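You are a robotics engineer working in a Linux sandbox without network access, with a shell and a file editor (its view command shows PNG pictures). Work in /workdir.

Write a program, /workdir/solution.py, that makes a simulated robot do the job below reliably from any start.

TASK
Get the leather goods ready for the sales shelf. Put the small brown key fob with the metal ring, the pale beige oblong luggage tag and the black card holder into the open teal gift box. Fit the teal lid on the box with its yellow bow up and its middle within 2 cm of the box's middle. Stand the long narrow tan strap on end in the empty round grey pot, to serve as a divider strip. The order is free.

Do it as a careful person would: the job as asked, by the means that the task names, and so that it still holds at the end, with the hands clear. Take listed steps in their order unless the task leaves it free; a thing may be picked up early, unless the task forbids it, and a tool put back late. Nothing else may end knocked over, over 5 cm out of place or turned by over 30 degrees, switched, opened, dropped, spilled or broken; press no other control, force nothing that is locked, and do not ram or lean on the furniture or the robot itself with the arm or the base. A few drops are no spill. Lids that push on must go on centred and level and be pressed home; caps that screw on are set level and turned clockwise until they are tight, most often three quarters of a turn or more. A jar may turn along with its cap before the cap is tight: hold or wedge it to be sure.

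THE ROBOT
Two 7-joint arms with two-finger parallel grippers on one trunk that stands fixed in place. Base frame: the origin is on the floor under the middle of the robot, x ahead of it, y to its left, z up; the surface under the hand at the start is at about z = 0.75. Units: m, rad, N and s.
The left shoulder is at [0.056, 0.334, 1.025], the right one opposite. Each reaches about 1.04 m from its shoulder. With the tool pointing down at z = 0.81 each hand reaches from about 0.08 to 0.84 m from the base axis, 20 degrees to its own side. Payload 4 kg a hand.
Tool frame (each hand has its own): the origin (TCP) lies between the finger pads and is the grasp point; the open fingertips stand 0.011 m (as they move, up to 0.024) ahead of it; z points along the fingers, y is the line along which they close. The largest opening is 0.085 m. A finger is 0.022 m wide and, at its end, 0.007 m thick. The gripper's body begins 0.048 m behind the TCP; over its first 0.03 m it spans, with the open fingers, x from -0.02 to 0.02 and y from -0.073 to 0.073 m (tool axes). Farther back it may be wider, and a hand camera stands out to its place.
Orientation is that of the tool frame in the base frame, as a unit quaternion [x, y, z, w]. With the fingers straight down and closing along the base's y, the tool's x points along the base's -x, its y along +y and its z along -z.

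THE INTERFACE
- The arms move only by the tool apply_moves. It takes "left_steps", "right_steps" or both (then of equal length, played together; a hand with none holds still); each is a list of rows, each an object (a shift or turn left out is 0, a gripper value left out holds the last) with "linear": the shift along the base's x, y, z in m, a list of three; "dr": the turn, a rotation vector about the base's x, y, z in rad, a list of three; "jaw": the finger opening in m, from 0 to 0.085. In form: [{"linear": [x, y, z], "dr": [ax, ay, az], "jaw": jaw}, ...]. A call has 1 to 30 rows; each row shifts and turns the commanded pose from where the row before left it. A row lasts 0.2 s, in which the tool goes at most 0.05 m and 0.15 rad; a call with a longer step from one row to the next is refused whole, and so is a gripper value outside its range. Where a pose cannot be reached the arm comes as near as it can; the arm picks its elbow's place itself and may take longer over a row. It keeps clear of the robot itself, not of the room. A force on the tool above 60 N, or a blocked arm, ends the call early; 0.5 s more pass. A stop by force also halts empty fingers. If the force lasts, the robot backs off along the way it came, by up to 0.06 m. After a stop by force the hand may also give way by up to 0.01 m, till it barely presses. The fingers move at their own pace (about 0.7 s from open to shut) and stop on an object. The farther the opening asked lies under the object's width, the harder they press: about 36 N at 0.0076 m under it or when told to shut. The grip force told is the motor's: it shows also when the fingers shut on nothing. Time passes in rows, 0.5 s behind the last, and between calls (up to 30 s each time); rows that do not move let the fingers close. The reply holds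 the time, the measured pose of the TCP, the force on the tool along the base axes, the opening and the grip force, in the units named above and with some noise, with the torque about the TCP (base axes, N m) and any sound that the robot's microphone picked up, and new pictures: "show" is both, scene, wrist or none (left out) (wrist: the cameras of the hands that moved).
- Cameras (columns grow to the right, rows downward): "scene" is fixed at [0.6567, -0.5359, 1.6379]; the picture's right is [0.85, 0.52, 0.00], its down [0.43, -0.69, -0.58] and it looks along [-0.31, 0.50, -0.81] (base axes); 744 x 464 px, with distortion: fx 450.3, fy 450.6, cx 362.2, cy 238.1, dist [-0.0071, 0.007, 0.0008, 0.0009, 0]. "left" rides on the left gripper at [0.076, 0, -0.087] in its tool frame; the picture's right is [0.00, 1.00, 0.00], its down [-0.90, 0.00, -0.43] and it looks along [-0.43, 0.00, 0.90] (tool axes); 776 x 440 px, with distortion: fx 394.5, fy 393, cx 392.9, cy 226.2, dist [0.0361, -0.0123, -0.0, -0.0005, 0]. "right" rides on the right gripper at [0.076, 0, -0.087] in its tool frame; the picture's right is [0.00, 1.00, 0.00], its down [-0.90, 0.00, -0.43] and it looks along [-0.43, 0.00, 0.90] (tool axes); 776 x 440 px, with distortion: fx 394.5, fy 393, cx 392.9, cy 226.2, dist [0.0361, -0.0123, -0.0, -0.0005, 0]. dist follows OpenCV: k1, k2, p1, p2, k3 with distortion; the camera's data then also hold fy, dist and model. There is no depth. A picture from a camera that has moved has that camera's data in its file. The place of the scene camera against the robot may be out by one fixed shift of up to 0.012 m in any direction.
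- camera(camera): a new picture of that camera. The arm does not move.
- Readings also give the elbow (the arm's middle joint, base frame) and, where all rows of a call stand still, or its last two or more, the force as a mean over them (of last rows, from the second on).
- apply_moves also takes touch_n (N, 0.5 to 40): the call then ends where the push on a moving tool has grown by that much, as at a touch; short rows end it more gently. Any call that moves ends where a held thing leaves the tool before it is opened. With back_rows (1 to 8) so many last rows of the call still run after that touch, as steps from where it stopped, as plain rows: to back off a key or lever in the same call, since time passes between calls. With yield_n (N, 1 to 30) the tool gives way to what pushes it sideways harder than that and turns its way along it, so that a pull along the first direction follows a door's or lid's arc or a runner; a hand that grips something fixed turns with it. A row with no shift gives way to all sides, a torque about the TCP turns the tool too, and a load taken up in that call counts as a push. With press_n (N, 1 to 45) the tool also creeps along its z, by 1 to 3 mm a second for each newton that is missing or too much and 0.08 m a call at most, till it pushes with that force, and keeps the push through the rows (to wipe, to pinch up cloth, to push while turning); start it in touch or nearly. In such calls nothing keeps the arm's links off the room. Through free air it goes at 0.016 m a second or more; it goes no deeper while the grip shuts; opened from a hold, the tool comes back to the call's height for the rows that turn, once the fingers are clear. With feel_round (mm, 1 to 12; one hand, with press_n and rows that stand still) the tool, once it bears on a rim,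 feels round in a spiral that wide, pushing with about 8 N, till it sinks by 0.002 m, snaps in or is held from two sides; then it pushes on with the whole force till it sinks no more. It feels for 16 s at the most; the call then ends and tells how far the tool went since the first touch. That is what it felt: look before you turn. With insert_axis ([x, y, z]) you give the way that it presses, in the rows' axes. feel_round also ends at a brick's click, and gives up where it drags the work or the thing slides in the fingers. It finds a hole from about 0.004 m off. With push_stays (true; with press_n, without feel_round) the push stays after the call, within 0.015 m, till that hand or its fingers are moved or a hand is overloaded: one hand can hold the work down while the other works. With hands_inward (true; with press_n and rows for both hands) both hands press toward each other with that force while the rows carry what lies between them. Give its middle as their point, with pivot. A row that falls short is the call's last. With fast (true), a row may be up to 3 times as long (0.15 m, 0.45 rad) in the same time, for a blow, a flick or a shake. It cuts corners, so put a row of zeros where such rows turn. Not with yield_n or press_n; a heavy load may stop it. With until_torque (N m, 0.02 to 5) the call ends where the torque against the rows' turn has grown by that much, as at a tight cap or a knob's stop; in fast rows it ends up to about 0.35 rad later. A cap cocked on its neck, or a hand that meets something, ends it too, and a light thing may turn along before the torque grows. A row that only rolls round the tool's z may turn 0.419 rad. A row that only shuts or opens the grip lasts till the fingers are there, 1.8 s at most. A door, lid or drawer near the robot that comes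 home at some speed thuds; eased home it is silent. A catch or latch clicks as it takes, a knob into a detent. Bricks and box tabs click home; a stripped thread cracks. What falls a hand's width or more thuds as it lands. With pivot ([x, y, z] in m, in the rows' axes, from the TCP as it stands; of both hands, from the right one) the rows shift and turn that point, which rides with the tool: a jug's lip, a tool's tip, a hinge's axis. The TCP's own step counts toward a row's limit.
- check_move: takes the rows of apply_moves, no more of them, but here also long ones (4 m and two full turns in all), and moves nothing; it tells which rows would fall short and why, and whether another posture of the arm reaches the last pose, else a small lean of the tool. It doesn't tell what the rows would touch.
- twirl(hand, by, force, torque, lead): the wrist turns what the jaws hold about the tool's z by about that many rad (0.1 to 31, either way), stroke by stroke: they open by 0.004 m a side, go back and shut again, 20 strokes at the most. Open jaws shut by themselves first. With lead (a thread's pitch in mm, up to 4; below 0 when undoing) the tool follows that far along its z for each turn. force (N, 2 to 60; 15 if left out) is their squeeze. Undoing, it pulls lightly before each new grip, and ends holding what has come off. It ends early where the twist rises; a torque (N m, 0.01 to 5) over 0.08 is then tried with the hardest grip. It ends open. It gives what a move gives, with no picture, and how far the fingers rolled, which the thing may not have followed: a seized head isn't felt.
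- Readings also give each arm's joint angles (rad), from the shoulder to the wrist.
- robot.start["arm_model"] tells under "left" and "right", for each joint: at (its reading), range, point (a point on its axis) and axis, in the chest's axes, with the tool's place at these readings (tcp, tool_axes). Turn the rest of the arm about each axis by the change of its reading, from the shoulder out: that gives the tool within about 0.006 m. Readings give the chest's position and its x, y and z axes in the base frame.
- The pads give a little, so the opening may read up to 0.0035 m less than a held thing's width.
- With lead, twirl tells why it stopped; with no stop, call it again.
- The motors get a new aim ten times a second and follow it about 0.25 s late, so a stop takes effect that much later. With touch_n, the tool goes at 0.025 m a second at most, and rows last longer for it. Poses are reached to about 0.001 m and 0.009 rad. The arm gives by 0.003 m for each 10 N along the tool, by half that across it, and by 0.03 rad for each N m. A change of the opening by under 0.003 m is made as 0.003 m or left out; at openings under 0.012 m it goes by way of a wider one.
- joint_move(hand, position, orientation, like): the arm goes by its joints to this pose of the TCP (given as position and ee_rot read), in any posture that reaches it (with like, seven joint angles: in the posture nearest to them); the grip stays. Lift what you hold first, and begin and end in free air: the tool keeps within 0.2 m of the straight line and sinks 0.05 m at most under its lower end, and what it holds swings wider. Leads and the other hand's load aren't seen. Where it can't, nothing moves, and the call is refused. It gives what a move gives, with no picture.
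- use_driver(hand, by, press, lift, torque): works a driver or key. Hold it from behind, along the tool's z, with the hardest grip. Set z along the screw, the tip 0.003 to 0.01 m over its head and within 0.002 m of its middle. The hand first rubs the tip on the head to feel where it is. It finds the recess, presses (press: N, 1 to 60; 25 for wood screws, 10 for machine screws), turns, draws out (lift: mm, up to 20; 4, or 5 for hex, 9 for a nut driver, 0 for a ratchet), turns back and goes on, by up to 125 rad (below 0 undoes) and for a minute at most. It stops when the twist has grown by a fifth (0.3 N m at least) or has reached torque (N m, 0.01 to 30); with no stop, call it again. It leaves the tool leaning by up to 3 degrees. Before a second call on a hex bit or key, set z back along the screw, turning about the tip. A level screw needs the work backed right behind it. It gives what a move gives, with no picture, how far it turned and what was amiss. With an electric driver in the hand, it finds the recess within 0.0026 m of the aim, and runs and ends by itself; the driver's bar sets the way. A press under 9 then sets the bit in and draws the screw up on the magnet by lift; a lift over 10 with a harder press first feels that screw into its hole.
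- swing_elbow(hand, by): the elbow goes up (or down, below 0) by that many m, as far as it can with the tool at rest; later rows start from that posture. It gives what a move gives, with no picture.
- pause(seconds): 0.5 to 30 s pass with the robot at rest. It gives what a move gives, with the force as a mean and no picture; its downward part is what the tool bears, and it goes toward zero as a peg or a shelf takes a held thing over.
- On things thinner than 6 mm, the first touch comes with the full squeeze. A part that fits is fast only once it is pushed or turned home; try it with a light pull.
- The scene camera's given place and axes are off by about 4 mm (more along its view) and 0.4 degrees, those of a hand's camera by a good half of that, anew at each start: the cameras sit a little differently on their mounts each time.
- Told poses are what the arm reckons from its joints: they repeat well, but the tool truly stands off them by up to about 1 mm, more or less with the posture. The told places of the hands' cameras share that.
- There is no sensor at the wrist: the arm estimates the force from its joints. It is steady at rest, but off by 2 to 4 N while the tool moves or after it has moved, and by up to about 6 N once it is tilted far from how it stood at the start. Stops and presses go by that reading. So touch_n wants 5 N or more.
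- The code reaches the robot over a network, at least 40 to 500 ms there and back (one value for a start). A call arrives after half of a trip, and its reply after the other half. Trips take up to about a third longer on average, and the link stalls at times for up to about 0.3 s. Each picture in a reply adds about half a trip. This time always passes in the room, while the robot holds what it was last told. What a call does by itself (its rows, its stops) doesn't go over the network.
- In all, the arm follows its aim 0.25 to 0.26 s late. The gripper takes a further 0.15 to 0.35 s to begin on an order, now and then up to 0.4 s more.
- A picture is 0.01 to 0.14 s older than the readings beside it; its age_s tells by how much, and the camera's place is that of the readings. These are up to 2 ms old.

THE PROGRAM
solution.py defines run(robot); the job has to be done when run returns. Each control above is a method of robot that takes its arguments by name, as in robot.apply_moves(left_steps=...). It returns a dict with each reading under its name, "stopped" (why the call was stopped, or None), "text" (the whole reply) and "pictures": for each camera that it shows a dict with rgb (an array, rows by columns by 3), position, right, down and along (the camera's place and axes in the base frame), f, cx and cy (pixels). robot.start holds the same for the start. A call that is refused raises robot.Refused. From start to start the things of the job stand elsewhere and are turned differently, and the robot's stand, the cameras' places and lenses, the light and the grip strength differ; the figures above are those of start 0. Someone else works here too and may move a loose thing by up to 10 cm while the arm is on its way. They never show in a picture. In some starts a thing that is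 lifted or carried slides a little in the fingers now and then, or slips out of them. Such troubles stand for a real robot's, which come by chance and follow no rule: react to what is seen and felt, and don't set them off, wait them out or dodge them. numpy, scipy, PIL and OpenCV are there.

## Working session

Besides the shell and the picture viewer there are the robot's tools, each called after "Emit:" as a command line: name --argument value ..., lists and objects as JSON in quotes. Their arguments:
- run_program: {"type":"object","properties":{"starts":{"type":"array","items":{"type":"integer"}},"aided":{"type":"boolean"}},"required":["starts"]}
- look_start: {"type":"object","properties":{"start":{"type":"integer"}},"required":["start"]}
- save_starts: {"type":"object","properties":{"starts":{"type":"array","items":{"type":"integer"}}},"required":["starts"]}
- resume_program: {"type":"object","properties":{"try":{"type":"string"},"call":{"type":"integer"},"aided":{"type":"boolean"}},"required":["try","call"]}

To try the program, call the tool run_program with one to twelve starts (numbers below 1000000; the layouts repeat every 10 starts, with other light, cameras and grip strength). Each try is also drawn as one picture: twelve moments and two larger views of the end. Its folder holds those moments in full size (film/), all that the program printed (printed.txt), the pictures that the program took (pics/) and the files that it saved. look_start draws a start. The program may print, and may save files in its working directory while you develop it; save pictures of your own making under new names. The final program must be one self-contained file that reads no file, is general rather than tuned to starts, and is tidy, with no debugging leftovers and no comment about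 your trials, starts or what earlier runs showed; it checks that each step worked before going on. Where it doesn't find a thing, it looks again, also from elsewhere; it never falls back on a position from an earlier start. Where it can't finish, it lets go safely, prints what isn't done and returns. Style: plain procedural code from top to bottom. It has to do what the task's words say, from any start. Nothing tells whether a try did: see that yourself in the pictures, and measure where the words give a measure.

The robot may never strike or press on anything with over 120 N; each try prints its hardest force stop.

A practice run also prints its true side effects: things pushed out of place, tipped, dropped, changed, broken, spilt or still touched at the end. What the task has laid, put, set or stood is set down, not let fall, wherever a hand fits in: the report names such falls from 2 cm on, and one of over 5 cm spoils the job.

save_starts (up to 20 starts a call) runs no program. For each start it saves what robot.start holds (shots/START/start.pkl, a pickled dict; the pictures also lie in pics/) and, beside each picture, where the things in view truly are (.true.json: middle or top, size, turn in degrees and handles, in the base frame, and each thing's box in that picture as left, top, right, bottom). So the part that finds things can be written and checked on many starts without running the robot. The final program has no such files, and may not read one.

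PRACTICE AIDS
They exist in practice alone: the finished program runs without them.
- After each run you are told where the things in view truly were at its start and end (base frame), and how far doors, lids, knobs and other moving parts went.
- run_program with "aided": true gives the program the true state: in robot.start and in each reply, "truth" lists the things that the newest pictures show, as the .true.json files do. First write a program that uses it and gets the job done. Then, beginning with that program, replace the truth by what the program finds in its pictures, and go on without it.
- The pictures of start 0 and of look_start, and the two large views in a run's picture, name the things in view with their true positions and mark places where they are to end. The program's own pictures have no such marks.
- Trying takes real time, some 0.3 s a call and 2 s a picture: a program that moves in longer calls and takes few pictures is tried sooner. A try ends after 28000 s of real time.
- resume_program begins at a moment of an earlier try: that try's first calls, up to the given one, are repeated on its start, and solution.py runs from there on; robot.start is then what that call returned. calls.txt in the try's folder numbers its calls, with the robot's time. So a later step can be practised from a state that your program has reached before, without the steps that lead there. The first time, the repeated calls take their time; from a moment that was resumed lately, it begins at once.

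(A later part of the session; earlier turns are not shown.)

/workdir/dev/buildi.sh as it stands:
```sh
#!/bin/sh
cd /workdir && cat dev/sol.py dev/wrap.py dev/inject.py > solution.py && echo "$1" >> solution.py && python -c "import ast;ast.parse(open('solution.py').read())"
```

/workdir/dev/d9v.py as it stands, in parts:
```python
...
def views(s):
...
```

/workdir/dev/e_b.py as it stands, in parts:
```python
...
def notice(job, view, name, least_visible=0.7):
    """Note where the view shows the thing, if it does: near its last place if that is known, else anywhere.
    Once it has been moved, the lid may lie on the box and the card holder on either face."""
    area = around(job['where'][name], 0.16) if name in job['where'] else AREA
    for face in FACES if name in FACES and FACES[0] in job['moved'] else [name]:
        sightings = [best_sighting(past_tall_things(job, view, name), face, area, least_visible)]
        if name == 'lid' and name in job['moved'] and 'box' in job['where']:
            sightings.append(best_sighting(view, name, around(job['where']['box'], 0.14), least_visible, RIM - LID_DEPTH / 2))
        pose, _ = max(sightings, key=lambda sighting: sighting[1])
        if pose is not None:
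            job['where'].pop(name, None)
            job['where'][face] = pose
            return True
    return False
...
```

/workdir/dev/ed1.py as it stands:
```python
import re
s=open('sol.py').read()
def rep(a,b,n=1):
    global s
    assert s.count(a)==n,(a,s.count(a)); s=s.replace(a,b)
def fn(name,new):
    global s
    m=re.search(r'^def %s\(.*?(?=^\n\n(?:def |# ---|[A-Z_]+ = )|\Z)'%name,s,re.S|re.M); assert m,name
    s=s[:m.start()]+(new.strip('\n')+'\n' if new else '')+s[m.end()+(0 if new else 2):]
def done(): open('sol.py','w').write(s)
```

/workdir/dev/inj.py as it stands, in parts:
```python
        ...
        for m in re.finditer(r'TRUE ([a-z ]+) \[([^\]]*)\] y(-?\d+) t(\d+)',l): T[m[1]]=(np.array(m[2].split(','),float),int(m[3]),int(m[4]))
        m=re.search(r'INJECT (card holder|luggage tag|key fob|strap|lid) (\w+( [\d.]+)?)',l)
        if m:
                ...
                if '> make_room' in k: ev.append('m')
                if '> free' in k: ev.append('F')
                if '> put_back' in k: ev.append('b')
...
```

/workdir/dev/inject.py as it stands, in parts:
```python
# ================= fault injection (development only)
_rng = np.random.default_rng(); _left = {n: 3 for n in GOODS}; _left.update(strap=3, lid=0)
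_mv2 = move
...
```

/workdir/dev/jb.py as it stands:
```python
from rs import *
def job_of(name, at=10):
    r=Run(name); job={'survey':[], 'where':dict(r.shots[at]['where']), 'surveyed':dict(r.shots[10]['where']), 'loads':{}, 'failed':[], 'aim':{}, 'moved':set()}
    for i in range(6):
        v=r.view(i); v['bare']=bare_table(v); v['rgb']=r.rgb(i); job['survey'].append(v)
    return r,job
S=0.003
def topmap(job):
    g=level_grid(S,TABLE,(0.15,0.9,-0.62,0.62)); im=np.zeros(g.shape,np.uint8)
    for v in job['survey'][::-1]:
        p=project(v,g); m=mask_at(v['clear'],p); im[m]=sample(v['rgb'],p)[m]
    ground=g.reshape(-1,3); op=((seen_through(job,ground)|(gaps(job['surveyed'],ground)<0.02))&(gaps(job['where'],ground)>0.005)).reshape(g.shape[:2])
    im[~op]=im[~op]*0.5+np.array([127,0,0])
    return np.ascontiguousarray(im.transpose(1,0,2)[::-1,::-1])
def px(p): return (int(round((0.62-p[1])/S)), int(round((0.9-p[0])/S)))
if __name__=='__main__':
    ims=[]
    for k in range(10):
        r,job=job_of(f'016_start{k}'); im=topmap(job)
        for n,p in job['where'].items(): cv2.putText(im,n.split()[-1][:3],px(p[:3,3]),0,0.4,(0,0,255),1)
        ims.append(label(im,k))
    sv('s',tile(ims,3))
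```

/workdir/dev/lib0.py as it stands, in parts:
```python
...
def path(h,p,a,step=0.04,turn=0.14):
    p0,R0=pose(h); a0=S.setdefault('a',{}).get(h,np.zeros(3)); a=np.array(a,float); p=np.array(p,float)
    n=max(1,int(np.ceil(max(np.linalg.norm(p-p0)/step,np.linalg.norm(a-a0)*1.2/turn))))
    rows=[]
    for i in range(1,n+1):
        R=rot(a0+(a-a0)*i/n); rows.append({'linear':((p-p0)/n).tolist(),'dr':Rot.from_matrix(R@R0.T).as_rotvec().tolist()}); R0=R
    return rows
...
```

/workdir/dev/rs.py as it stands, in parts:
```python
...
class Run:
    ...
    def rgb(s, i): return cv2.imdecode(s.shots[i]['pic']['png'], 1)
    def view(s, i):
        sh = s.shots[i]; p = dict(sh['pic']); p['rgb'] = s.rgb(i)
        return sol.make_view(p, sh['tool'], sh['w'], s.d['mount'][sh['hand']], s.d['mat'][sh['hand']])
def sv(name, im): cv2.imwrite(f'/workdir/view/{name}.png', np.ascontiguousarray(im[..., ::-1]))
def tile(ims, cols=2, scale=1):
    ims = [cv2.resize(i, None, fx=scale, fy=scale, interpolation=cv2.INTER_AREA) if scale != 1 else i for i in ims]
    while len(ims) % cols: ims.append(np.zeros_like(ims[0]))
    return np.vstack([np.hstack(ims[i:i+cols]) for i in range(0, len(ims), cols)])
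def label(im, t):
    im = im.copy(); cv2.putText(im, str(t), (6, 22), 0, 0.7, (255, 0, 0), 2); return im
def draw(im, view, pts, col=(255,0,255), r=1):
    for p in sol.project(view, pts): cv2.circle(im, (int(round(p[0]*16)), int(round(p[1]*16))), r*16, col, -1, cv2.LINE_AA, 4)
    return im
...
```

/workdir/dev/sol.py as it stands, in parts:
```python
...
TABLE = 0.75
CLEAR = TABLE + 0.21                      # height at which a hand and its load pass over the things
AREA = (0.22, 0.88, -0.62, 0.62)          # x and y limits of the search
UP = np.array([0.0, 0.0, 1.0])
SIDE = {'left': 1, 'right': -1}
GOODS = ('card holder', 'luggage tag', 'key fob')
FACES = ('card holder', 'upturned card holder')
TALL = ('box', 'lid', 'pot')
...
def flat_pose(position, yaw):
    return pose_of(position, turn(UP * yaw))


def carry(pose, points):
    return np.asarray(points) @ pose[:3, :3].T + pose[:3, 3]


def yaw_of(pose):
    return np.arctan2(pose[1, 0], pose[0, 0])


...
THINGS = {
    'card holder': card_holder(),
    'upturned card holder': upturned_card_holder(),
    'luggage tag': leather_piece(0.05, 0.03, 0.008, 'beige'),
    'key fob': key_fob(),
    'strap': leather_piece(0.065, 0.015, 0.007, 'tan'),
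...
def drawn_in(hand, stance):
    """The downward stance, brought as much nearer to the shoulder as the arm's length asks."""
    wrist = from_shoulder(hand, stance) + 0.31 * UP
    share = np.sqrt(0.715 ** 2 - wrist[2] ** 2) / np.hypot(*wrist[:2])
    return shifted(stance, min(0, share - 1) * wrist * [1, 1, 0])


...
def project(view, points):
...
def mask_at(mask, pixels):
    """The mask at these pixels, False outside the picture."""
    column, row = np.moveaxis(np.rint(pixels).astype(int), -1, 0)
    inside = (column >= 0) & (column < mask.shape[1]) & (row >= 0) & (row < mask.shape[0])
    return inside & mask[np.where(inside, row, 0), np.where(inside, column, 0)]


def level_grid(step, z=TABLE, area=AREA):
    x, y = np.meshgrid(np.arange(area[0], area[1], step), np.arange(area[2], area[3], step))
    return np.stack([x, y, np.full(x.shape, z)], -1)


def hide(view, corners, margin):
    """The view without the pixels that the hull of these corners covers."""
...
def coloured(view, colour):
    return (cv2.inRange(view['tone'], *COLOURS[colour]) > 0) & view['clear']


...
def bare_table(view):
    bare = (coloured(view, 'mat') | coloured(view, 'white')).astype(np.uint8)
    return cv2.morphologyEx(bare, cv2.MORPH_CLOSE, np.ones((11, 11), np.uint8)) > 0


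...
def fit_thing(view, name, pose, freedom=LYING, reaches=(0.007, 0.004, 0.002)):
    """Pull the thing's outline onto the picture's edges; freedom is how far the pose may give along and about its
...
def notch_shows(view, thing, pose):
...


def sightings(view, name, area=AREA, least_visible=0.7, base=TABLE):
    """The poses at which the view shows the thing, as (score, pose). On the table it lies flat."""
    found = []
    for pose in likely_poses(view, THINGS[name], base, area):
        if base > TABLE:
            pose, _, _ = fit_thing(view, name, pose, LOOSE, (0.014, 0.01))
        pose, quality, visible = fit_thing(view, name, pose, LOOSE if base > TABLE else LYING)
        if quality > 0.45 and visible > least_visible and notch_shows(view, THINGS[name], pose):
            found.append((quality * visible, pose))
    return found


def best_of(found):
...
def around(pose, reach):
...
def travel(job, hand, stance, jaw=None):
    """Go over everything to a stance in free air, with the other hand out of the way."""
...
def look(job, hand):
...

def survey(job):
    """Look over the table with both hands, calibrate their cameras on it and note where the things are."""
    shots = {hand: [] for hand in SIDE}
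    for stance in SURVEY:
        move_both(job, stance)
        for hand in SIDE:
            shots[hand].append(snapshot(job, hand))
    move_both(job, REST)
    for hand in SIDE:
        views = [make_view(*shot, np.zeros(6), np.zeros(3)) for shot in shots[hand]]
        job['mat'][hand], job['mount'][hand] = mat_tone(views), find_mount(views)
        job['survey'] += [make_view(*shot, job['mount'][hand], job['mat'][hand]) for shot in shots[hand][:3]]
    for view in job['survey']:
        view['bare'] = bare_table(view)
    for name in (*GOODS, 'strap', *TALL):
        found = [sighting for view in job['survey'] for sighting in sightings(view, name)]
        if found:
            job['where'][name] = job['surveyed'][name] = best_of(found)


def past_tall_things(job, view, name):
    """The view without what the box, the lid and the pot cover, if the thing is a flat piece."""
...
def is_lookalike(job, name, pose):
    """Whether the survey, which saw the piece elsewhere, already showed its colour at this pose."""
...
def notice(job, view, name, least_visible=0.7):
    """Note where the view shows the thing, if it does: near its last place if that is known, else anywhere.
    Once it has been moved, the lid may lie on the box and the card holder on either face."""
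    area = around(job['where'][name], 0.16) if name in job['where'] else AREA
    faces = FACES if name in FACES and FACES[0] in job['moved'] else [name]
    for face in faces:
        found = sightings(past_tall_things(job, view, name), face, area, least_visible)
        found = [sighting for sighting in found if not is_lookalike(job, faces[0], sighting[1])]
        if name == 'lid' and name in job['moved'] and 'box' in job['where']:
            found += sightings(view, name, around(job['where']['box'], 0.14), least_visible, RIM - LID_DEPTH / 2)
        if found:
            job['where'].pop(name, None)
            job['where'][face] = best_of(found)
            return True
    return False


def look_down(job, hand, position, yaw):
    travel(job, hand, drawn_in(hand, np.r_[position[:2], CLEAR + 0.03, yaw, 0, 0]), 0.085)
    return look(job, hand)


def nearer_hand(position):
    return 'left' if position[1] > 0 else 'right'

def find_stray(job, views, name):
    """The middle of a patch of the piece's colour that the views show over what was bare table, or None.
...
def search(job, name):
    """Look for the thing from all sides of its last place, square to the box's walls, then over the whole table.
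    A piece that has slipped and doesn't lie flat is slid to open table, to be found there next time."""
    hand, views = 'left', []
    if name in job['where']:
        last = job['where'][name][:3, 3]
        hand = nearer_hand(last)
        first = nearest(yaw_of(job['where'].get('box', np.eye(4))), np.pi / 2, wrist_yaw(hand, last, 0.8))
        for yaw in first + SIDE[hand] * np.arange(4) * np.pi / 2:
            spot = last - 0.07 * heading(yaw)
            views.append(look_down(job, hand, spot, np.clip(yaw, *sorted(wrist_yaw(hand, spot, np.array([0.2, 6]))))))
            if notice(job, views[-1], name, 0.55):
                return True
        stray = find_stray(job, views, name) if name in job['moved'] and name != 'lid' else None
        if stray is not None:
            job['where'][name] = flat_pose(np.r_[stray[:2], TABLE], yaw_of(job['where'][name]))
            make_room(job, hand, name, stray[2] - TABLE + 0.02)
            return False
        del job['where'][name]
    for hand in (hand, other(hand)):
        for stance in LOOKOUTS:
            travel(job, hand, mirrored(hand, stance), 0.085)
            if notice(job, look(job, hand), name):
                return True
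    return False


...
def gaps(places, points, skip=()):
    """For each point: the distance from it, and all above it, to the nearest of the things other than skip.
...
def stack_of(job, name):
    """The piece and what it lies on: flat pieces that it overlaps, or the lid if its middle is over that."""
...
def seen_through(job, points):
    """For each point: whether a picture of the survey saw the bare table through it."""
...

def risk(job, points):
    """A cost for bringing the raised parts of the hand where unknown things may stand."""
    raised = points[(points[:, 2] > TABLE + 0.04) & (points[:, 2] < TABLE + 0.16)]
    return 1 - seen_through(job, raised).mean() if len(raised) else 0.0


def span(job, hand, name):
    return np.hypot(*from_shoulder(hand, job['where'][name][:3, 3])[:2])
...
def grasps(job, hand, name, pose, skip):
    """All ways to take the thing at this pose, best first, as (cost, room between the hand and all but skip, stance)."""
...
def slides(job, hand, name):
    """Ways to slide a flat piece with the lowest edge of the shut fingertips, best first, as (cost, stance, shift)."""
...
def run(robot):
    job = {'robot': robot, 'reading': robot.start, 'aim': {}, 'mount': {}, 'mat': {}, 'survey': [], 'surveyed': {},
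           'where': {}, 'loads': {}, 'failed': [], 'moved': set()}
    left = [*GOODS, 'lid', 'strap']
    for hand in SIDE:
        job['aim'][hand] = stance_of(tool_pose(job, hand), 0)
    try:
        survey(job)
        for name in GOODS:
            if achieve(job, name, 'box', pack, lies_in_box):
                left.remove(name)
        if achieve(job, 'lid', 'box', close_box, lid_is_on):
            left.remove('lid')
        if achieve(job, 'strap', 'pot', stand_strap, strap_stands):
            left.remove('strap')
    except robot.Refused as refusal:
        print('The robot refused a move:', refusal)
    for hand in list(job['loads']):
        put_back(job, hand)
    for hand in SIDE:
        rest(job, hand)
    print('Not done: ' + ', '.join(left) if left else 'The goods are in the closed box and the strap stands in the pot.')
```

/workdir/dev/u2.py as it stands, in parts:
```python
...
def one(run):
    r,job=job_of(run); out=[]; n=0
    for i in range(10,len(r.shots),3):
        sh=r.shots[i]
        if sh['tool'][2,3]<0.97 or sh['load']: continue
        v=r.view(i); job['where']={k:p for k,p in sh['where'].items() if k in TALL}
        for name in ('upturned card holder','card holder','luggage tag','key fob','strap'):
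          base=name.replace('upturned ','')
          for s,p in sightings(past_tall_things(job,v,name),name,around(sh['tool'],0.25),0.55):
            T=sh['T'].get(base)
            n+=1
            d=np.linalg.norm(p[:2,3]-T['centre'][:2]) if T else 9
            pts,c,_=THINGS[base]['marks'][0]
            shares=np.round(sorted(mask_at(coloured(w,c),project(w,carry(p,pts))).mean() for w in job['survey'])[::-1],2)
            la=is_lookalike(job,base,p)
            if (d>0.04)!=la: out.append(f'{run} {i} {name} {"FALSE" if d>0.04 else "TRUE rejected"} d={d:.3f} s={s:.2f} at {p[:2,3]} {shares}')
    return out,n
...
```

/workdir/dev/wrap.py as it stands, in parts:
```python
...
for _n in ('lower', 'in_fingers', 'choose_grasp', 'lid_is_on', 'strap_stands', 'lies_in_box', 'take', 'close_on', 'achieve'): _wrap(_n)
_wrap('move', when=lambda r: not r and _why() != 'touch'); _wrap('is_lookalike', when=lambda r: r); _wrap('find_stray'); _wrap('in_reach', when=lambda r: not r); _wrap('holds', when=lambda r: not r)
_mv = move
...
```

```bash
cd /workdir/dev; cat > e_c.py <<'E'
from ed1 import *
fn('is_lookalike','')
rep("""        found = [sighting for sighting in found if not is_lookalike(job, faces[0], sighting[1])]
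""","""        found = [(score, pose) for score, pose in found if name in TALL or score > 0.7
                 or is_table(job, carry(pose, THINGS[face]['marks'][0][0])).mean() > 0.5]
""")
rep("""    faces = FACES if name in FACES and FACES[0] in job['moved'] else [name]
    for face in faces:
""","""    for face in FACES if name in FACES and FACES[0] in job['moved'] else [name]:
""")
rep("""near its last place if that is known, else anywhere.
    Once it has been moved, the lid may lie on the box and the card holder on either face.""","""near its last place if that is known, else anywhere.
    A poor likeness of a piece counts only on what was bare table. Once they have been moved, the lid may lie on the
    box and the card holder on either face.""")
fn('is_open','''
def is_table(job, points):
    """For each point: whether the survey found under it the bare table or a thing of the job."""
    ground = points * [1, 1, 0] + UP * TABLE
    return seen_through(job, ground) | (gaps(job['surveyed'], ground) < 0.02)


def is_open(job, points, skip):
    """For each point: whether it has the table under it, with nothing on it other than skip."""
    return is_table(job, points) & (gaps(job['where'], points * [1, 1, 0] + UP * TABLE, skip) > 0.005)
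''')
done()
E
python e_c.py; sed -i "s/_wrap('is_lookalike', when=lambda r: r); //" wrap.py
python - <<'E'
s=open('/workdir/dev/u2.py').read()
s=s.replace("shares=np.round(sorted(mask_at(coloured(w,c),project(w,carry(p,pts))).mean() for w in job['survey'])[::-1],2)","shares=is_table(job,carry(p,THINGS[name]['marks'][0][0])).mean()").replace("la=is_lookalike(job,base,p)","la=not(s>0.7 or shares>0.5)").replace("d>0.04","d>0.07")
open('/workdir/dev/u2.py','w').write(s)
E
time OMP_NUM_THREADS=1 python u2.py
```

```text
934
017_start103 34 key fob FALSE d=0.445 s=0.33 at [ 0.695  -0.2771] 1.0
018_start112 13 key fob FALSE d=0.388 s=0.41 at [0.7208 0.158 ] 1.0
018_start112 16 key fob FALSE d=0.387 s=0.41 at [0.7205 0.1578] 1.0
018_start112 19 key fob FALSE d=0.387 s=0.43 at [0.7205 0.1578] 1.0
018_start112 28 key fob FALSE d=0.388 s=0.46 at [0.7205 0.1575] 1.0
018_start112 31 key fob FALSE d=0.388 s=0.42 at [0.7209 0.1578] 1.0
018_start112 64 key fob FALSE d=0.389 s=0.42 at [0.7224 0.1573] 1.0
018_start113 31 key fob FALSE d=0.371 s=0.35 at [0.6701 0.207 ] 1.0
018_start115 13 key fob FALSE d=0.314 s=0.44 at [0.67   0.1576] 1.0
018_start115 13 key fob FALSE d=0.278 s=0.26 at [0.3805 0.2024] 1.0
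018_start115 28 key fob FALSE d=0.250 s=0.38 at [0.6498 0.2197] 0.9375
018_start115 28 key fob FALSE d=0.250 s=0.38 at [0.6498 0.2196] 0.9375
018_start115 43 key fob FALSE d=0.314 s=0.45 at [0.67   0.1574] 1.0
018_start115 49 key fob FALSE d=0.314 s=0.43 at [0.6698 0.1575] 1.0
018_start117 13 key fob FALSE d=0.121 s=0.48 at [0.7014 0.2202] 1.0
018_start117 13 key fob FALSE d=0.115 s=0.41 at [0.6952 0.2196] 1.0
018_start117 13 strap FALSE d=0.361 s=0.29 at [0.7168 0.1675] 1.0
018_start117 19 key fob FALSE d=0.120 s=0.45 at [0.7007 0.2199] 1.0
018_start117 19 key fob FALSE d=0.160 s=0.39 at [0.7216 0.1572] 1.0
018_start117 19 key fob FALSE d=0.121 s=0.45 at [0.7008 0.2199] 1.0
018_start118 40 luggage tag FALSE d=0.259 s=0.33 at [0.2216 0.1785] 0.8125
018_start118 40 luggage tag FALSE d=0.194 s=0.36 at [0.2216 0.0991] 0.875
018_start118 91 key fob FALSE d=0.508 s=0.35 at [ 0.5623 -0.2392] 1.0
real	2m12.837s
user	3m29.478s
sys	0m1.316s
```

```bash
cd /workdir/dev; cat > u3.py <<'E'
from jb import *
ims=[]
for run,i,name in (('018_start112',13,'key fob'),('018_start117',13,'key fob'),('018_start115',28,'key fob'),('018_start118',40,'luggage tag')):
    r,job=job_of(run); v=r.view(i); im=r.rgb(i); job['where']={k:p for k,p in r.shots[i]['where'].items() if k in TALL}
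    for s,p in sightings(past_tall_things(job,v,name),name,around(v['tool'],0.25),0.55):
        draw(im,v,carry(p,THINGS[name]['edge'][:,:3])); print(run,i,s,p[:2,3],fit_thing(past_tall_things(job,v,name),name,p)[1:])
    ims.append(im)
sv('s',tile(ims,2))
E
python u3.py
```

```text
018_start112 13 0.4132231404958677 [0.7208 0.158 ] (np.float64(0.7040097949188857), np.float64(0.5869565217391305))
018_start117 13 0.48484848484848486 [0.7014 0.2202] (np.float64(0.8578088578088578), np.float64(0.5652173913043478))
018_start117 13 0.4144927536231884 [0.6952 0.2196] (np.float64(0.7333333333333334), np.float64(0.5652173913043478))
018_start117 13 0.35714285714285715 [0.6045 0.22  ] (np.float64(0.5665024630541872), np.float64(0.6304347826086957))
018_start115 28 0.38461538461538464 [0.6498 0.2197] (np.float64(0.5203619909502263), np.float64(0.7391304347826086))
018_start115 28 0.38461538461538464 [0.6498 0.2196] (np.float64(0.5203619909502263), np.float64(0.7391304347826086))
018_start118 40 0.3346875 [0.2216 0.1785] (np.float64(0.525530839231547), np.float64(0.671875))
018_start118 40 0.36160714285714285 [0.2216 0.0991] (np.float64(0.6340508806262231), np.float64(0.5703125))
```

View /workdir/view/s.png

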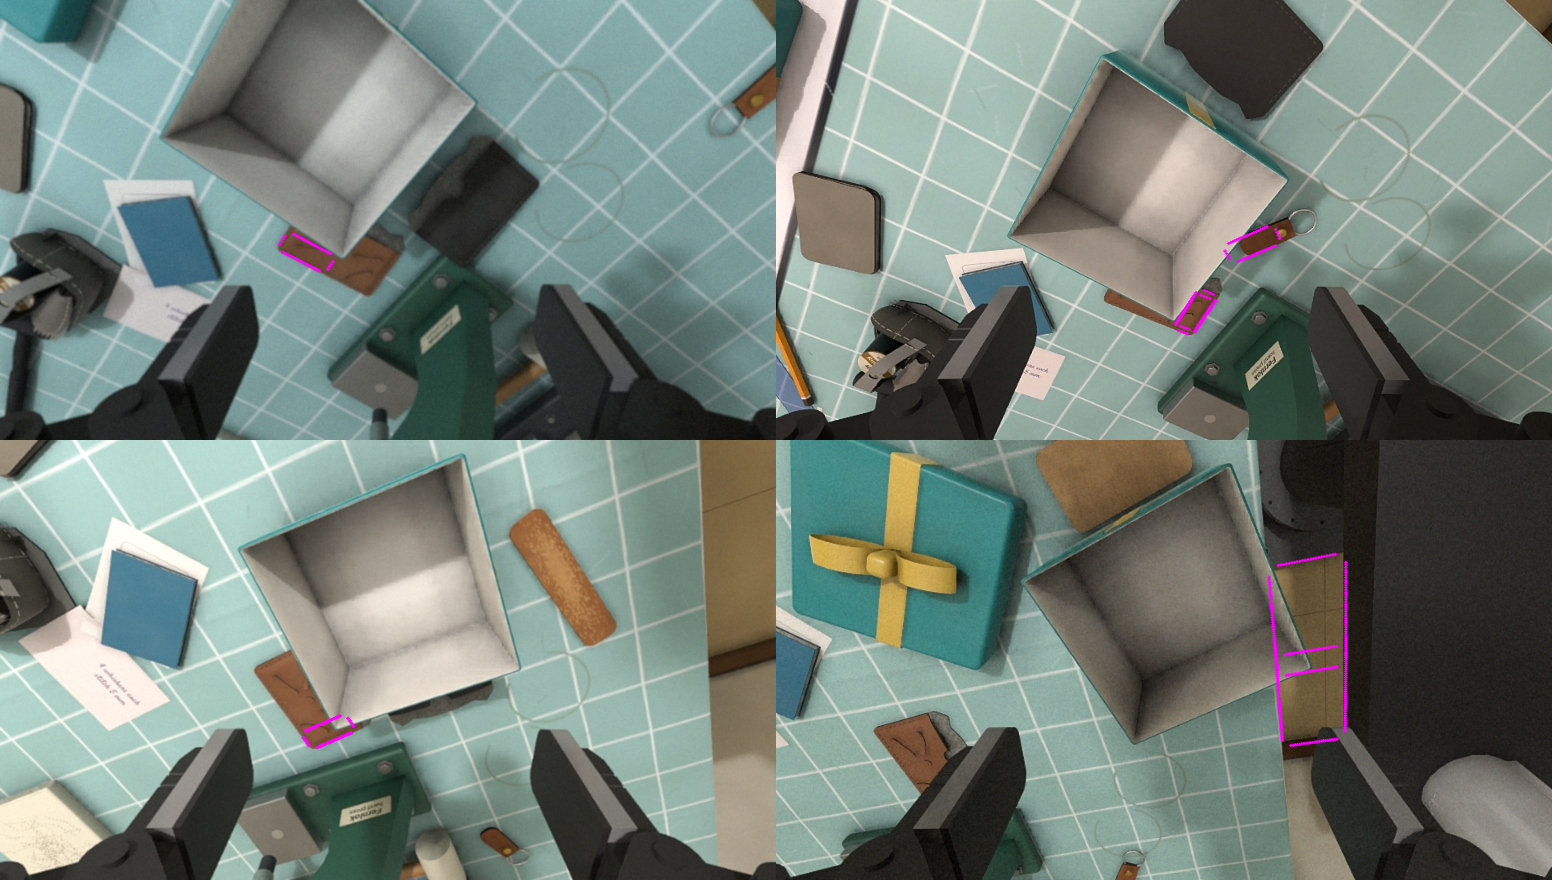

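```bash
cd /workdir/dev; cat > u4.py <<'E'
from jb import *
ims=[]
for run in ('018_start112','018_start117','018_start118'):
    r,job=job_of(run); ims.append(topmap(job))
r,job=job_of('018_start112')
top=np.hstack(ims)
b=[np.where(v['bare'][...,None],v['rgb'],v['rgb']//2+np.array([127,0,0],np.uint8)) for v in job['survey']]
b=tile(b,3,0.533)
w=min(top.shape[1],b.shape[1])
sv('s',np.vstack([top[:,:w],b[:,:w]]))
E
python u4.py
```

```text
(no output)
```

View /workdir/view/s.png

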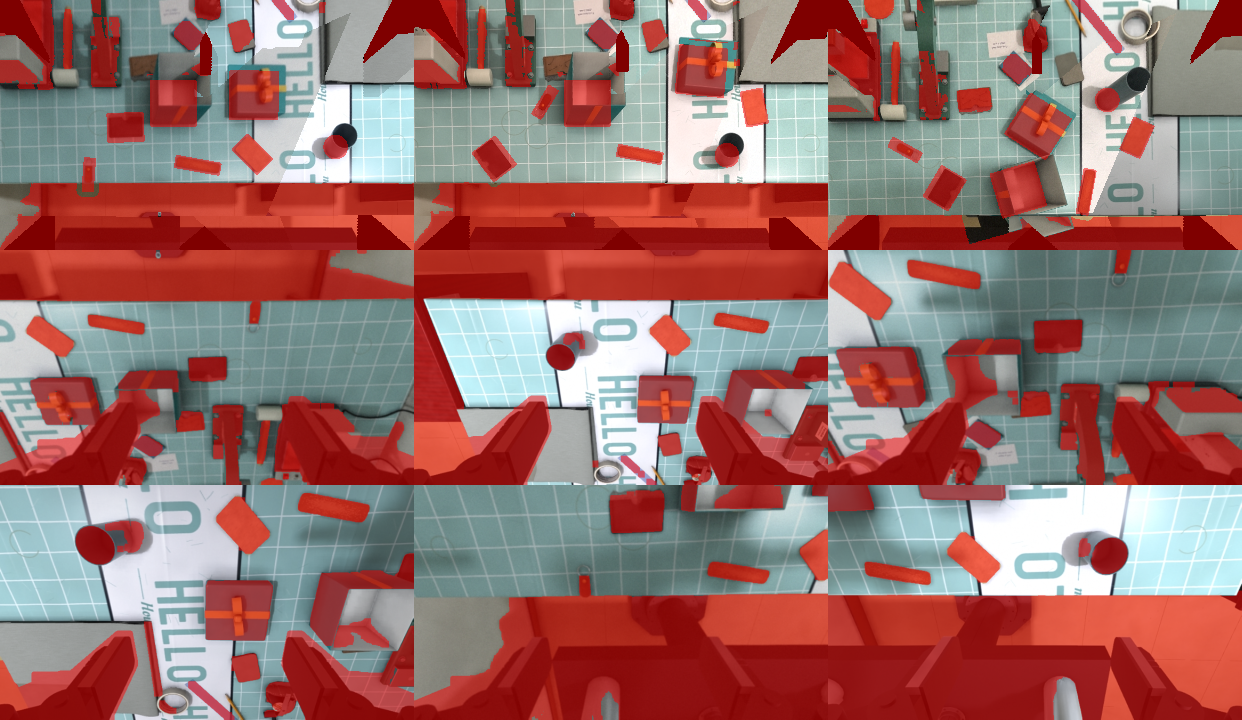

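```bash
cd /workdir/dev; cat > e_c.py <<'E'
from ed1 import *
rep("""        if quality > 0.45 and visible > least_visible and notch_shows(view, THINGS[name], pose):
""","""        enough = 0.45 if name in TALL else 0.45 + 1.5 * (1 - visible)
        if quality > enough and visible > least_visible and notch_shows(view, THINGS[name], pose):
""")
rep("""    for view in job['survey']:
        view['bare'] = bare_table(view)
""","")
rep("""            job['where'][name] = job['surveyed'][name] = best_of(found)
""","""            job['where'][name] = job['surveyed'][name] = best_of(found)
    for view in job['survey']:
        view['bare'] = map_table(job, view)
""")
fn('bare_table','')
fn('past_tall_things','')
rep('''def survey(job):''','''def past_tall_things(job, view, name=None):
    """The view without what the tops of the box, the lid and the pot cover, unless the thing is one of these."""
    for tall in TALL:
        if name not in TALL and tall in job['where']:
            body = THINGS[tall]['body']
            view = hide(view, carry(job['where'][tall], body[body[:, 2] > 0]), 2)
    return view


def map_table(job, view):
    """Add to the map where the view shows the bare table, and return those pixels."""
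    view = past_tall_things(job, view)
    bare = (coloured(view, 'mat') | coloured(view, 'white')).astype(np.uint8)
    bare = cv2.morphologyEx(bare, cv2.MORPH_CLOSE, np.ones((11, 11), np.uint8)) > 0
    job['table'] = job['table'] | mask_at(bare, project(view, level_grid(CELL)))
    return bare


def survey(job):''')
rep("""UP = np.array([0.0""","""CELL = 0.003                              # side of a cell in the map of the bare table
UP = np.array([0.0""")
fn('seen_through','')
fn('is_table','''
def is_table(job, points):
    """For each point: whether the bare table has been seen under it, or a thing of the job stood there."""
    bare = mask_at(job['table'], (points[:, :2] - AREA[::2]) / CELL)
    return bare | (gaps(job['surveyed'], points * [1, 1, 0] + UP * TABLE) < 0.02)
''')
fn('risk','''
def risk(job, points):
    """A cost for bringing the raised parts of the hand where no picture of the survey saw through to the table."""
    raised = points[(points[:, 2] > TABLE + 0.04) & (points[:, 2] < TABLE + 0.16)]
    free = np.any([mask_at(view['bare'], project(view, raised)) for view in job['survey']], 0)
    return 1 - free.mean() if len(raised) else 0.0
''')
fn('look_down','''
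def look_down(job, hand, position, yaw):
    travel(job, hand, drawn_in(hand, np.r_[position[:2], CLEAR + 0.03, yaw, 0, 0]), 0.085)
    view = look(job, hand)
    map_table(job, view)
    return view
''')
rep("if notice(job, views[-1], name, 0.55):","if notice(job, views[-1], name):")
rep("""'survey': [], 'surveyed': {},
           'where': {}""","""'survey': [], 'surveyed': {},
           'table': False, 'where': {}""")
done()
E
python e_c.py
python - <<'E'
s=open('/workdir/dev/jb.py').read()
s=s.replace("v['bare']=bare_table(v);","v['bare']=map_table(job,v);").replace("'aim':{},","'aim':{}, 'table':False,").replace("((seen_through(job,ground)|(gaps(job['surveyed'],ground)<0.02))&(gaps(job['where'],ground)>0.005))","is_open(job,ground,[])")
open('/workdir/dev/jb.py','w').write(s)
E
sed -i 's/,0.25),0.55)/,0.25),0.7)/' u2.py
(time OMP_NUM_THREADS=1 python u2.py) 2>&1 | tail -30
cat > u5.py <<'E'
from jb import *
import glob,os
for d in sorted(glob.glob('/workdir/runs/01[67]_start*')):
    run=os.path.basename(d); r,job=job_of(run); o=[]
    for name in (*GOODS,'strap'):
        f=[s for v in job['survey'] for s in sightings(v,name)]
        o.append('%s %d %.2f'%(name.split()[-1],len(f),max(x[0] for x in f)) + ('' if np.linalg.norm(best_of(f)[:2,3]-job['surveyed'][name][:2,3])<.003 else ' DIFF') if f else name+' NONE')
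    print(run,*o,sep=' | ')
E
python u5.py
```

```text
542

real	1m53.769s
user	3m19.421s
sys	0m1.166s
016_start0 | holder 4 1.00 | tag 5 1.00 | fob 3 0.74 | strap 10 0.97
016_start1 | holder 3 1.00 | tag 3 1.00 | fob 6 0.82 | strap 10 1.00
016_start2 | holder 3 1.00 | tag 5 0.98 | fob 4 0.69 | strap 18 1.00
016_start3 | holder 4 1.00 | tag 2 0.98 | fob 3 0.78 | strap 8 0.99
016_start4 | holder 2 1.00 | tag 4 0.95 | fob 3 0.80 | strap 8 0.92
016_start5 | holder 3 1.00 | tag 3 0.99 | fob 3 0.80 | strap 10 1.00
016_start6 | holder 4 1.00 | tag 4 1.00 | fob 6 0.84 | strap 11 0.99
016_start7 | holder 3 0.98 | tag 4 0.89 | fob 1 0.53 | strap 16 1.00
016_start8 | holder 2 1.00 | tag 6 1.00 | fob 3 0.75 | strap 7 0.96
016_start9 | holder 4 1.00 | tag 3 0.77 | fob 3 0.78 | strap 18 1.00
017_start100 | holder 3 1.00 | tag 5 1.00 | fob 3 0.80 | strap 10 0.99
017_start101 | holder 3 1.00 | tag 3 1.00 | fob 7 0.90 | strap 12 1.00
017_start102 | holder 3 1.00 | tag 5 1.00 | fob 4 0.63 | strap 18 0.98
017_start103 | holder 3 1.00 | tag 2 0.98 | fob 3 0.78 | strap 11 0.98
017_start104 | holder 3 0.97 | tag 4 0.95 | fob 3 0.69 | strap 8 0.92
017_start105 | holder 4 1.00 | tag 3 0.99 | fob 3 0.74 | strap 11 1.00
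017_start106 | holder 3 1.00 | tag 3 1.00 | fob 6 0.82 | strap 10 0.96
017_start107 | holder 3 1.00 | tag 2 0.88 | fob 1 0.60 | strap 15 1.00
017_start108 | holder 2 1.00 | tag 6 1.00 | fob 3 0.67 | strap 5 0.71
017_start109 | holder 4 1.00 | tag 3 0.82 | fob 3 0.76 | strap 14 1.00
```

```bash
cd /workdir/dev; grep -n "search" -A5 ../runs/018_start118/log.txt | cut -c1-120 | grep -E "search|shot" | head -24; cat > u6.py <<'E'
from jb import *
import time,re
def searches(run):
    out=[];cur=None
    for l in open(f'/workdir/runs/{run}/log.txt'):
        m=re.search(r'> search  (.*)',l)
        if m: cur=[m[1].strip(),[]]; out.append(cur)
        if '< search' in l: cur=None
        m=re.search(r' shot (\d+)',l)
        if m and cur: cur[1].append(int(m[1]))
    return [(n,i[:4]) for n,i in out if len(i)>4 and n!='lid']
ims=[]
for s in (110,112,113,115,117,118):
    run=f'018_start{s}'; r,job=job_of(run)
    for name,ids in searches(run):
        job['where']=dict(r.shots[ids[0]]['where']); vs=[r.view(i) for i in ids]
        if name not in job['where']: continue
        for v in vs: map_table(job,v)
        t=time.time(); p=find_stray(job,vs,name); T=[r.shots[i]['T'].get(name) for i in ids]; T=next((x for x in T if x),None)
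        print(run,name,ids[0],p,T and (T['centre'],T['tilt']),'%.1fs'%(time.time()-t))
        if T and (T['tilt']%170>10 or p is None):
            for i,v in zip(ids,vs): ims.append(label(draw(r.rgb(i),v,[p],r=5) if p is not None else r.rgb(i),i))
sv('s',tile(ims,4,0.5))
E
python u6.py
```

```text
34:   81   > search  card holder
35-   84    shot 14 left [0.3187 0.088 0.9894 -0.1517 0 0] off [0 -0.2 -0.6] w 0.0847 J [0.6 0.2 -0.2 1.8 0 1.1 2.5]
36-   90    shot 15 left [0.3186 0.0867 0.9894 1.448 0 0] off [-0.1 -1.5 -0.6] w 0.0847 J [0.7 0.2 -0 1.9 0 1.1 0.9]
37-   94    shot 16 left [0.3182 0.0883 0.9896 3.048 0 0] off [-0.5 0.1 -0.4] w 0.0847 J [0.9 0.2 0.2 1.9 -0 1.1 -0.6]
38-   99    shot 17 left [0.3183 0.0886 0.9896 4.648 0 0] off [-0.4 0.4 -0.4] w 0.0847 J [1.1 0.2 0.4 1.9 -0.1 1.1 -2.2]
40:   99   < search -> True
43-  101  shot 18 left [0.3287 0.0479 0.9899 4.648 0 0] off [-0.1 -0.1 -0.1] w 0.0847 J [1.1 0.3 0.4 1.8 -0.1 1.1 -2.2]
52:  111   > search  card holder
53-  114    shot 20 left [0.3051 0.1237 0.9896 -0.1006 0 0] off [0.4 0.1 -0.4] w 0.0847 J [0.9 0.1 0.2 2 -0 1.1 2.6]
54-  119    shot 21 left [0.3052 0.1231 0.99 1.499 0 0] off [0.5 -0.5 0] w 0.0847 J [0.9 0.1 0.2 2 -0 1.1 1]
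55-  123    shot 22 left [0.3053 0.1233 0.9899 3.099 0 0] off [0.6 -0.3 -0.1] w 0.0847 J [1 0.1 0.3 2 -0 1.1 -0.6]
56-  128    shot 23 left [0.3039 0.1235 0.9897 4.699 0 0] off [-0.8 -0.1 -0.3] w 0.0847 J [1.2 0.1 0.5 2 -0.1 1.1 -2.2]
57-  138    shot 24 left [0.3785 0.0482 1.15 0 0 0] off [-1.5 -1.8 -0.4] w 0.0847 J [0.7 0.3 0 1.2 -0 1.7 2.4]
67:  183   < search -> False
70-  189  shot 34 left [0.3282 0.0485 0.9905 1.2 0 0] off [-0.4 0.3 0.5] w 0.0847 J [0.8 0.2 0 1.8 -0 1.1 1.1]
100:  231   > search  luggage tag
101-  235    shot 39 left [0.3288 0.042 0.9898 -0.2172 0 0] off [-0.9 -0.6 -0.2] w 0.0847 J [0.7 0.3 -0.1 1.7 0 1.1 2.5]
102-  239    shot 40 left [0.3304 0.042 0.99 1.383 0 0] off [0.7 -0.6 0] w 0.0847 J [0.9 0.3 0.1 1.7 -0 1.1 1]
103-  244    shot 41 left [0.3292 0.0413 0.99 2.983 0 0] off [-0.5 -1.3 0] w 0.0847 J [1.1 0.3 0.4 1.7 -0.1 1.1 -0.5]
104-  248    shot 42 left [0.3288 0.0433 0.9898 4.583 0 0] off [-0.9 0.7 -0.2] w 0.0847 J [1.4 0.3 0.7 1.8 -0.2 1.2 -2]
105-  258    shot 43 left [0.3819 0.0493 1.152 0 0 0] off [1.9 -0.7 2] w 0.0847 J [0.7 0.3 -0 1.2 0 1.7 2.4]
115:  301   < search -> False
118-  307  shot 53 left [0.3288 0.0515 0.9899 1.2 0 0] off [-0.4 0.6 -0.1] w 0.0847 J [0.8 0.2 0 1.8 -0 1.1 1.2]
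366:  793   > search  strap
018_start110 card holder 17 [0.4396 0.2166 0.778 ] ([0.442, 0.214, 0.752], 177) 0.0s
018_start110 strap 100 None ([0.505, -0.003, 0.751], 0) 0.0s
018_start112 luggage tag 54 [0.4841 0.1034 0.753 ] ([0.493, 0.103, 0.751], 0) 0.0s
018_start113 card holder 17 [ 0.4514 -0.0968  0.788 ] ([0.444, -0.094, 0.802], 20) 0.0s
018_start113 luggage tag 39 [0.5308 0.0393 0.753 ] ([0.536, 0.053, 0.751], 0) 0.0s
018_start115 card holder 14 [0.5381 0.2176 0.758 ] ([0.538, 0.204, 0.753], 0) 0.0s
018_start115 key fob 59 [0.5503 0.1886 0.753 ] ([0.537, 0.189, 0.758], 0) 0.0s
018_start117 card holder 14 [0.4827 0.1078 0.793 ] ([0.473, 0.107, 0.752], 177) 0.0s
018_start117 luggage tag 34 [ 0.6711 -0.2805  0.783 ] ([0.671, -0.279, 0.792], 22) 0.0s
018_start118 card holder 20 [0.2989 0.1389 0.763 ] ([0.299, 0.133, 0.783], 56) 0.0s
018_start118 luggage tag 39 [ 0.3675 -0.0601  0.753 ] ([0.352, -0.045, 0.751], 0) 0.0s
018_start118 strap 92 None ([0.574, -0.256, 0.815], 90) 0.0s
```

View /workdir/view/s.png

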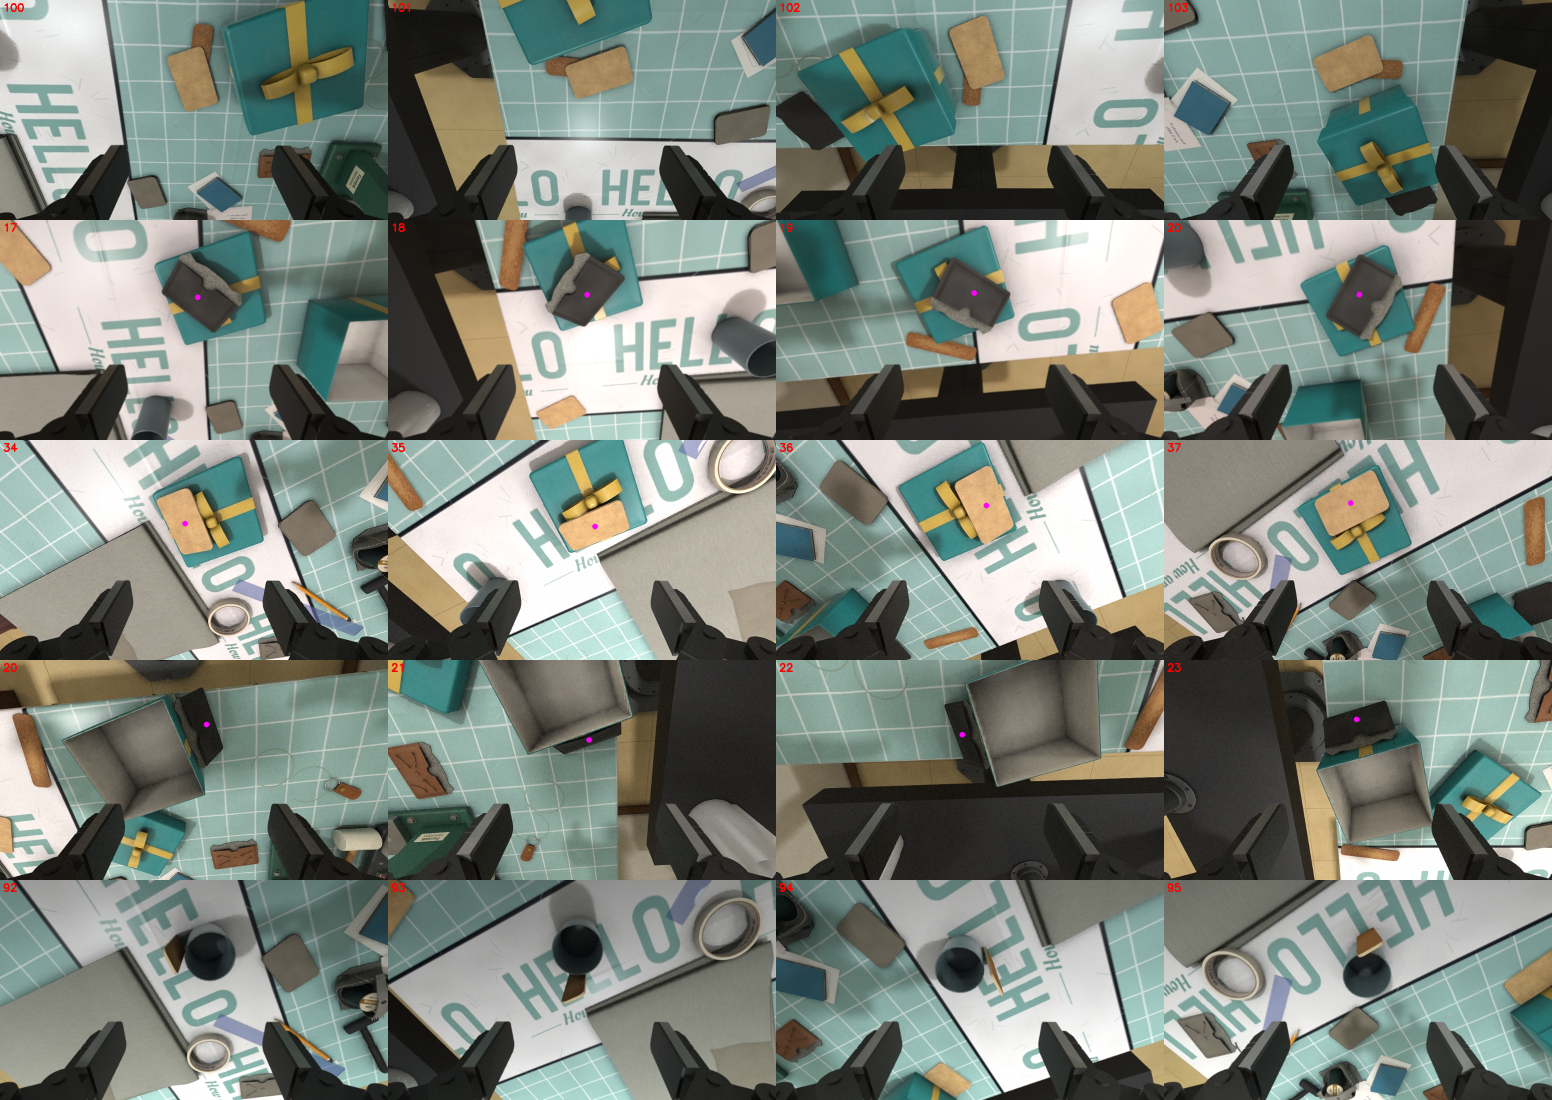

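```bash
cd /workdir/dev; cat > u7.py <<'E'
from jb import *
import time
for s,i,name,hand,pos in ((110,82,'key fob','left',(0.470,0.1966,25.4)),(110,36,'luggage tag','right',None),(112,55,'luggage tag','left',(0.493,0.103,None)),(112,14,'card holder','left',None),(113,20,'card holder','right',(0.4514,-0.0968,None)),(117,37,'luggage tag','right',(0.671,-0.2805,None)),(118,23,'card holder','left',(0.2989,0.1389,None)),(117,66,'key fob','left',None),(113,60,'key fob','left',None)):
    r,job=job_of(f'018_start{s}',i)
    if pos: job['where'][name]=flat_pose([pos[0],pos[1],TABLE],np.radians(pos[2]) if pos[2] else yaw_of(job['where'][name]))
    t=time.time(); g=grasps(job,hand,name,job['where'][name],stack_of(job,name)); S=slides(job,hand,name)
    print(s,name,job['where'][name][:2,3],set(stack_of(job,name)),'grasp room %.4f'%max(x[1] for x in g),len(S),'%.1fs'%(time.time()-t))
    for c,st,sh in S[:2]: print('    %.2f'%c,st,sh[:2])
E
python u7.py; ./buildi.sh "P_LID=0.15"
```

```text
110 key fob [0.47   0.1966] {'key fob'} grasp room -0.0324 169 1.6s
    -0.15 [ 0.4653  0.2088  0.7768  3.4952  0.     -0.55  ] [-0.0268  0.0647]
    -0.15 [0.4657 0.2089 0.7768 0.2952 0.     0.55  ] [-0.0268  0.0647]
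110 luggage tag [ 0.5269 -0.0113] {'luggage tag', 'strap'} grasp room -0.0051 249 1.1s
    0.17 [ 0.5212 -0.0252  0.7772 -0.216   0.      0.    ] [-0.0497 -0.1201]
    0.18 [ 0.5212 -0.0252  0.7772 -3.416   0.      0.    ] [-0.0497 -0.1201]
112 luggage tag [0.493 0.103] {'luggage tag'} grasp room -0.0338 177 1.3s
    -0.07 [0.4855 0.1123 0.7794 2.7266 0.3    0.    ] [-0.0636  0.0636]
    -0.07 [0.4857 0.1129 0.7794 2.9266 0.3    0.    ] [-0.0636  0.0636]
112 card holder [0.5886 0.2522] {'card holder'} grasp room 0.0215 566 2.5s
    -0.40 [0.5741 0.2522 0.7782 2.8498 0.     0.    ] [-0.035  0.   ]
    -0.40 [0.5752 0.2578 0.7782 0.6607 0.     0.    ] [-0.0323  0.0134]
113 card holder [ 0.4514 -0.0968] {'lid', 'card holder'} grasp room 0.0300 592 2.1s
    0.44 [ 0.4514 -0.1113  0.7782 -1.4905  0.      0.    ] [-0.   -0.13]
    0.44 [ 0.4514 -0.1113  0.7782 -1.0905  0.      0.    ] [-0.   -0.13]
117 luggage tag [ 0.671  -0.2805] {'luggage tag', 'lid'} grasp room 0.0300 759 2.5s
    0.41 [ 0.6653 -0.2944  0.7772 -2.5412  0.      0.    ] [-0.0497 -0.1201]
    0.41 [ 0.6653 -0.2944  0.7772 -1.7412  0.      0.    ] [-0.0497 -0.1201]
118 card holder [0.2989 0.1389] {'card holder'} grasp room -0.0346 234 2.0s
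    0.14 [0.3092 0.1458 0.7804 1.5721 0.3    0.    ] [0.0919 0.0919]
    0.15 [0.3098 0.1459 0.7804 1.7721 0.3    0.    ] [0.0919 0.0919]
117 key fob [0.5893 0.1008] {'key fob'} grasp room -0.0478 0 0.3s
113 key fob [0.565  0.2397] {'key fob'} grasp room -0.0292 187 1.5s
    0.00 [0.5579 0.2504 0.7768 0.4292 0.     0.55  ] [-0.0636  0.0636]
    0.00 [0.5594 0.2509 0.7768 0.2292 0.     0.55  ] [-0.0636  0.0636]bash: ./buildi.sh: Permission denied
```

```bash
cd /workdir/dev; sh buildi.sh "P_LID=0.15"; sed -i "s/if '> free' in k: ev.append('F')/if '= find_stray' in k and 'None' not in k: ev.append('F')/; s/INJECT (card holder/INJECT (?:upturned )?(card holder/" inj.py; python - <<'E'
s=open('/workdir/dev/inject.py').read()
s=s.replace("_left.update(strap=3, lid=0)","_left.update({'strap': 2, 'lid': 0, 'upturned card holder': 1})")
open('/workdir/dev/inject.py','w').write(s)
E
sh buildi.sh "P_LID=0.15"
```

```text
(no output)
```

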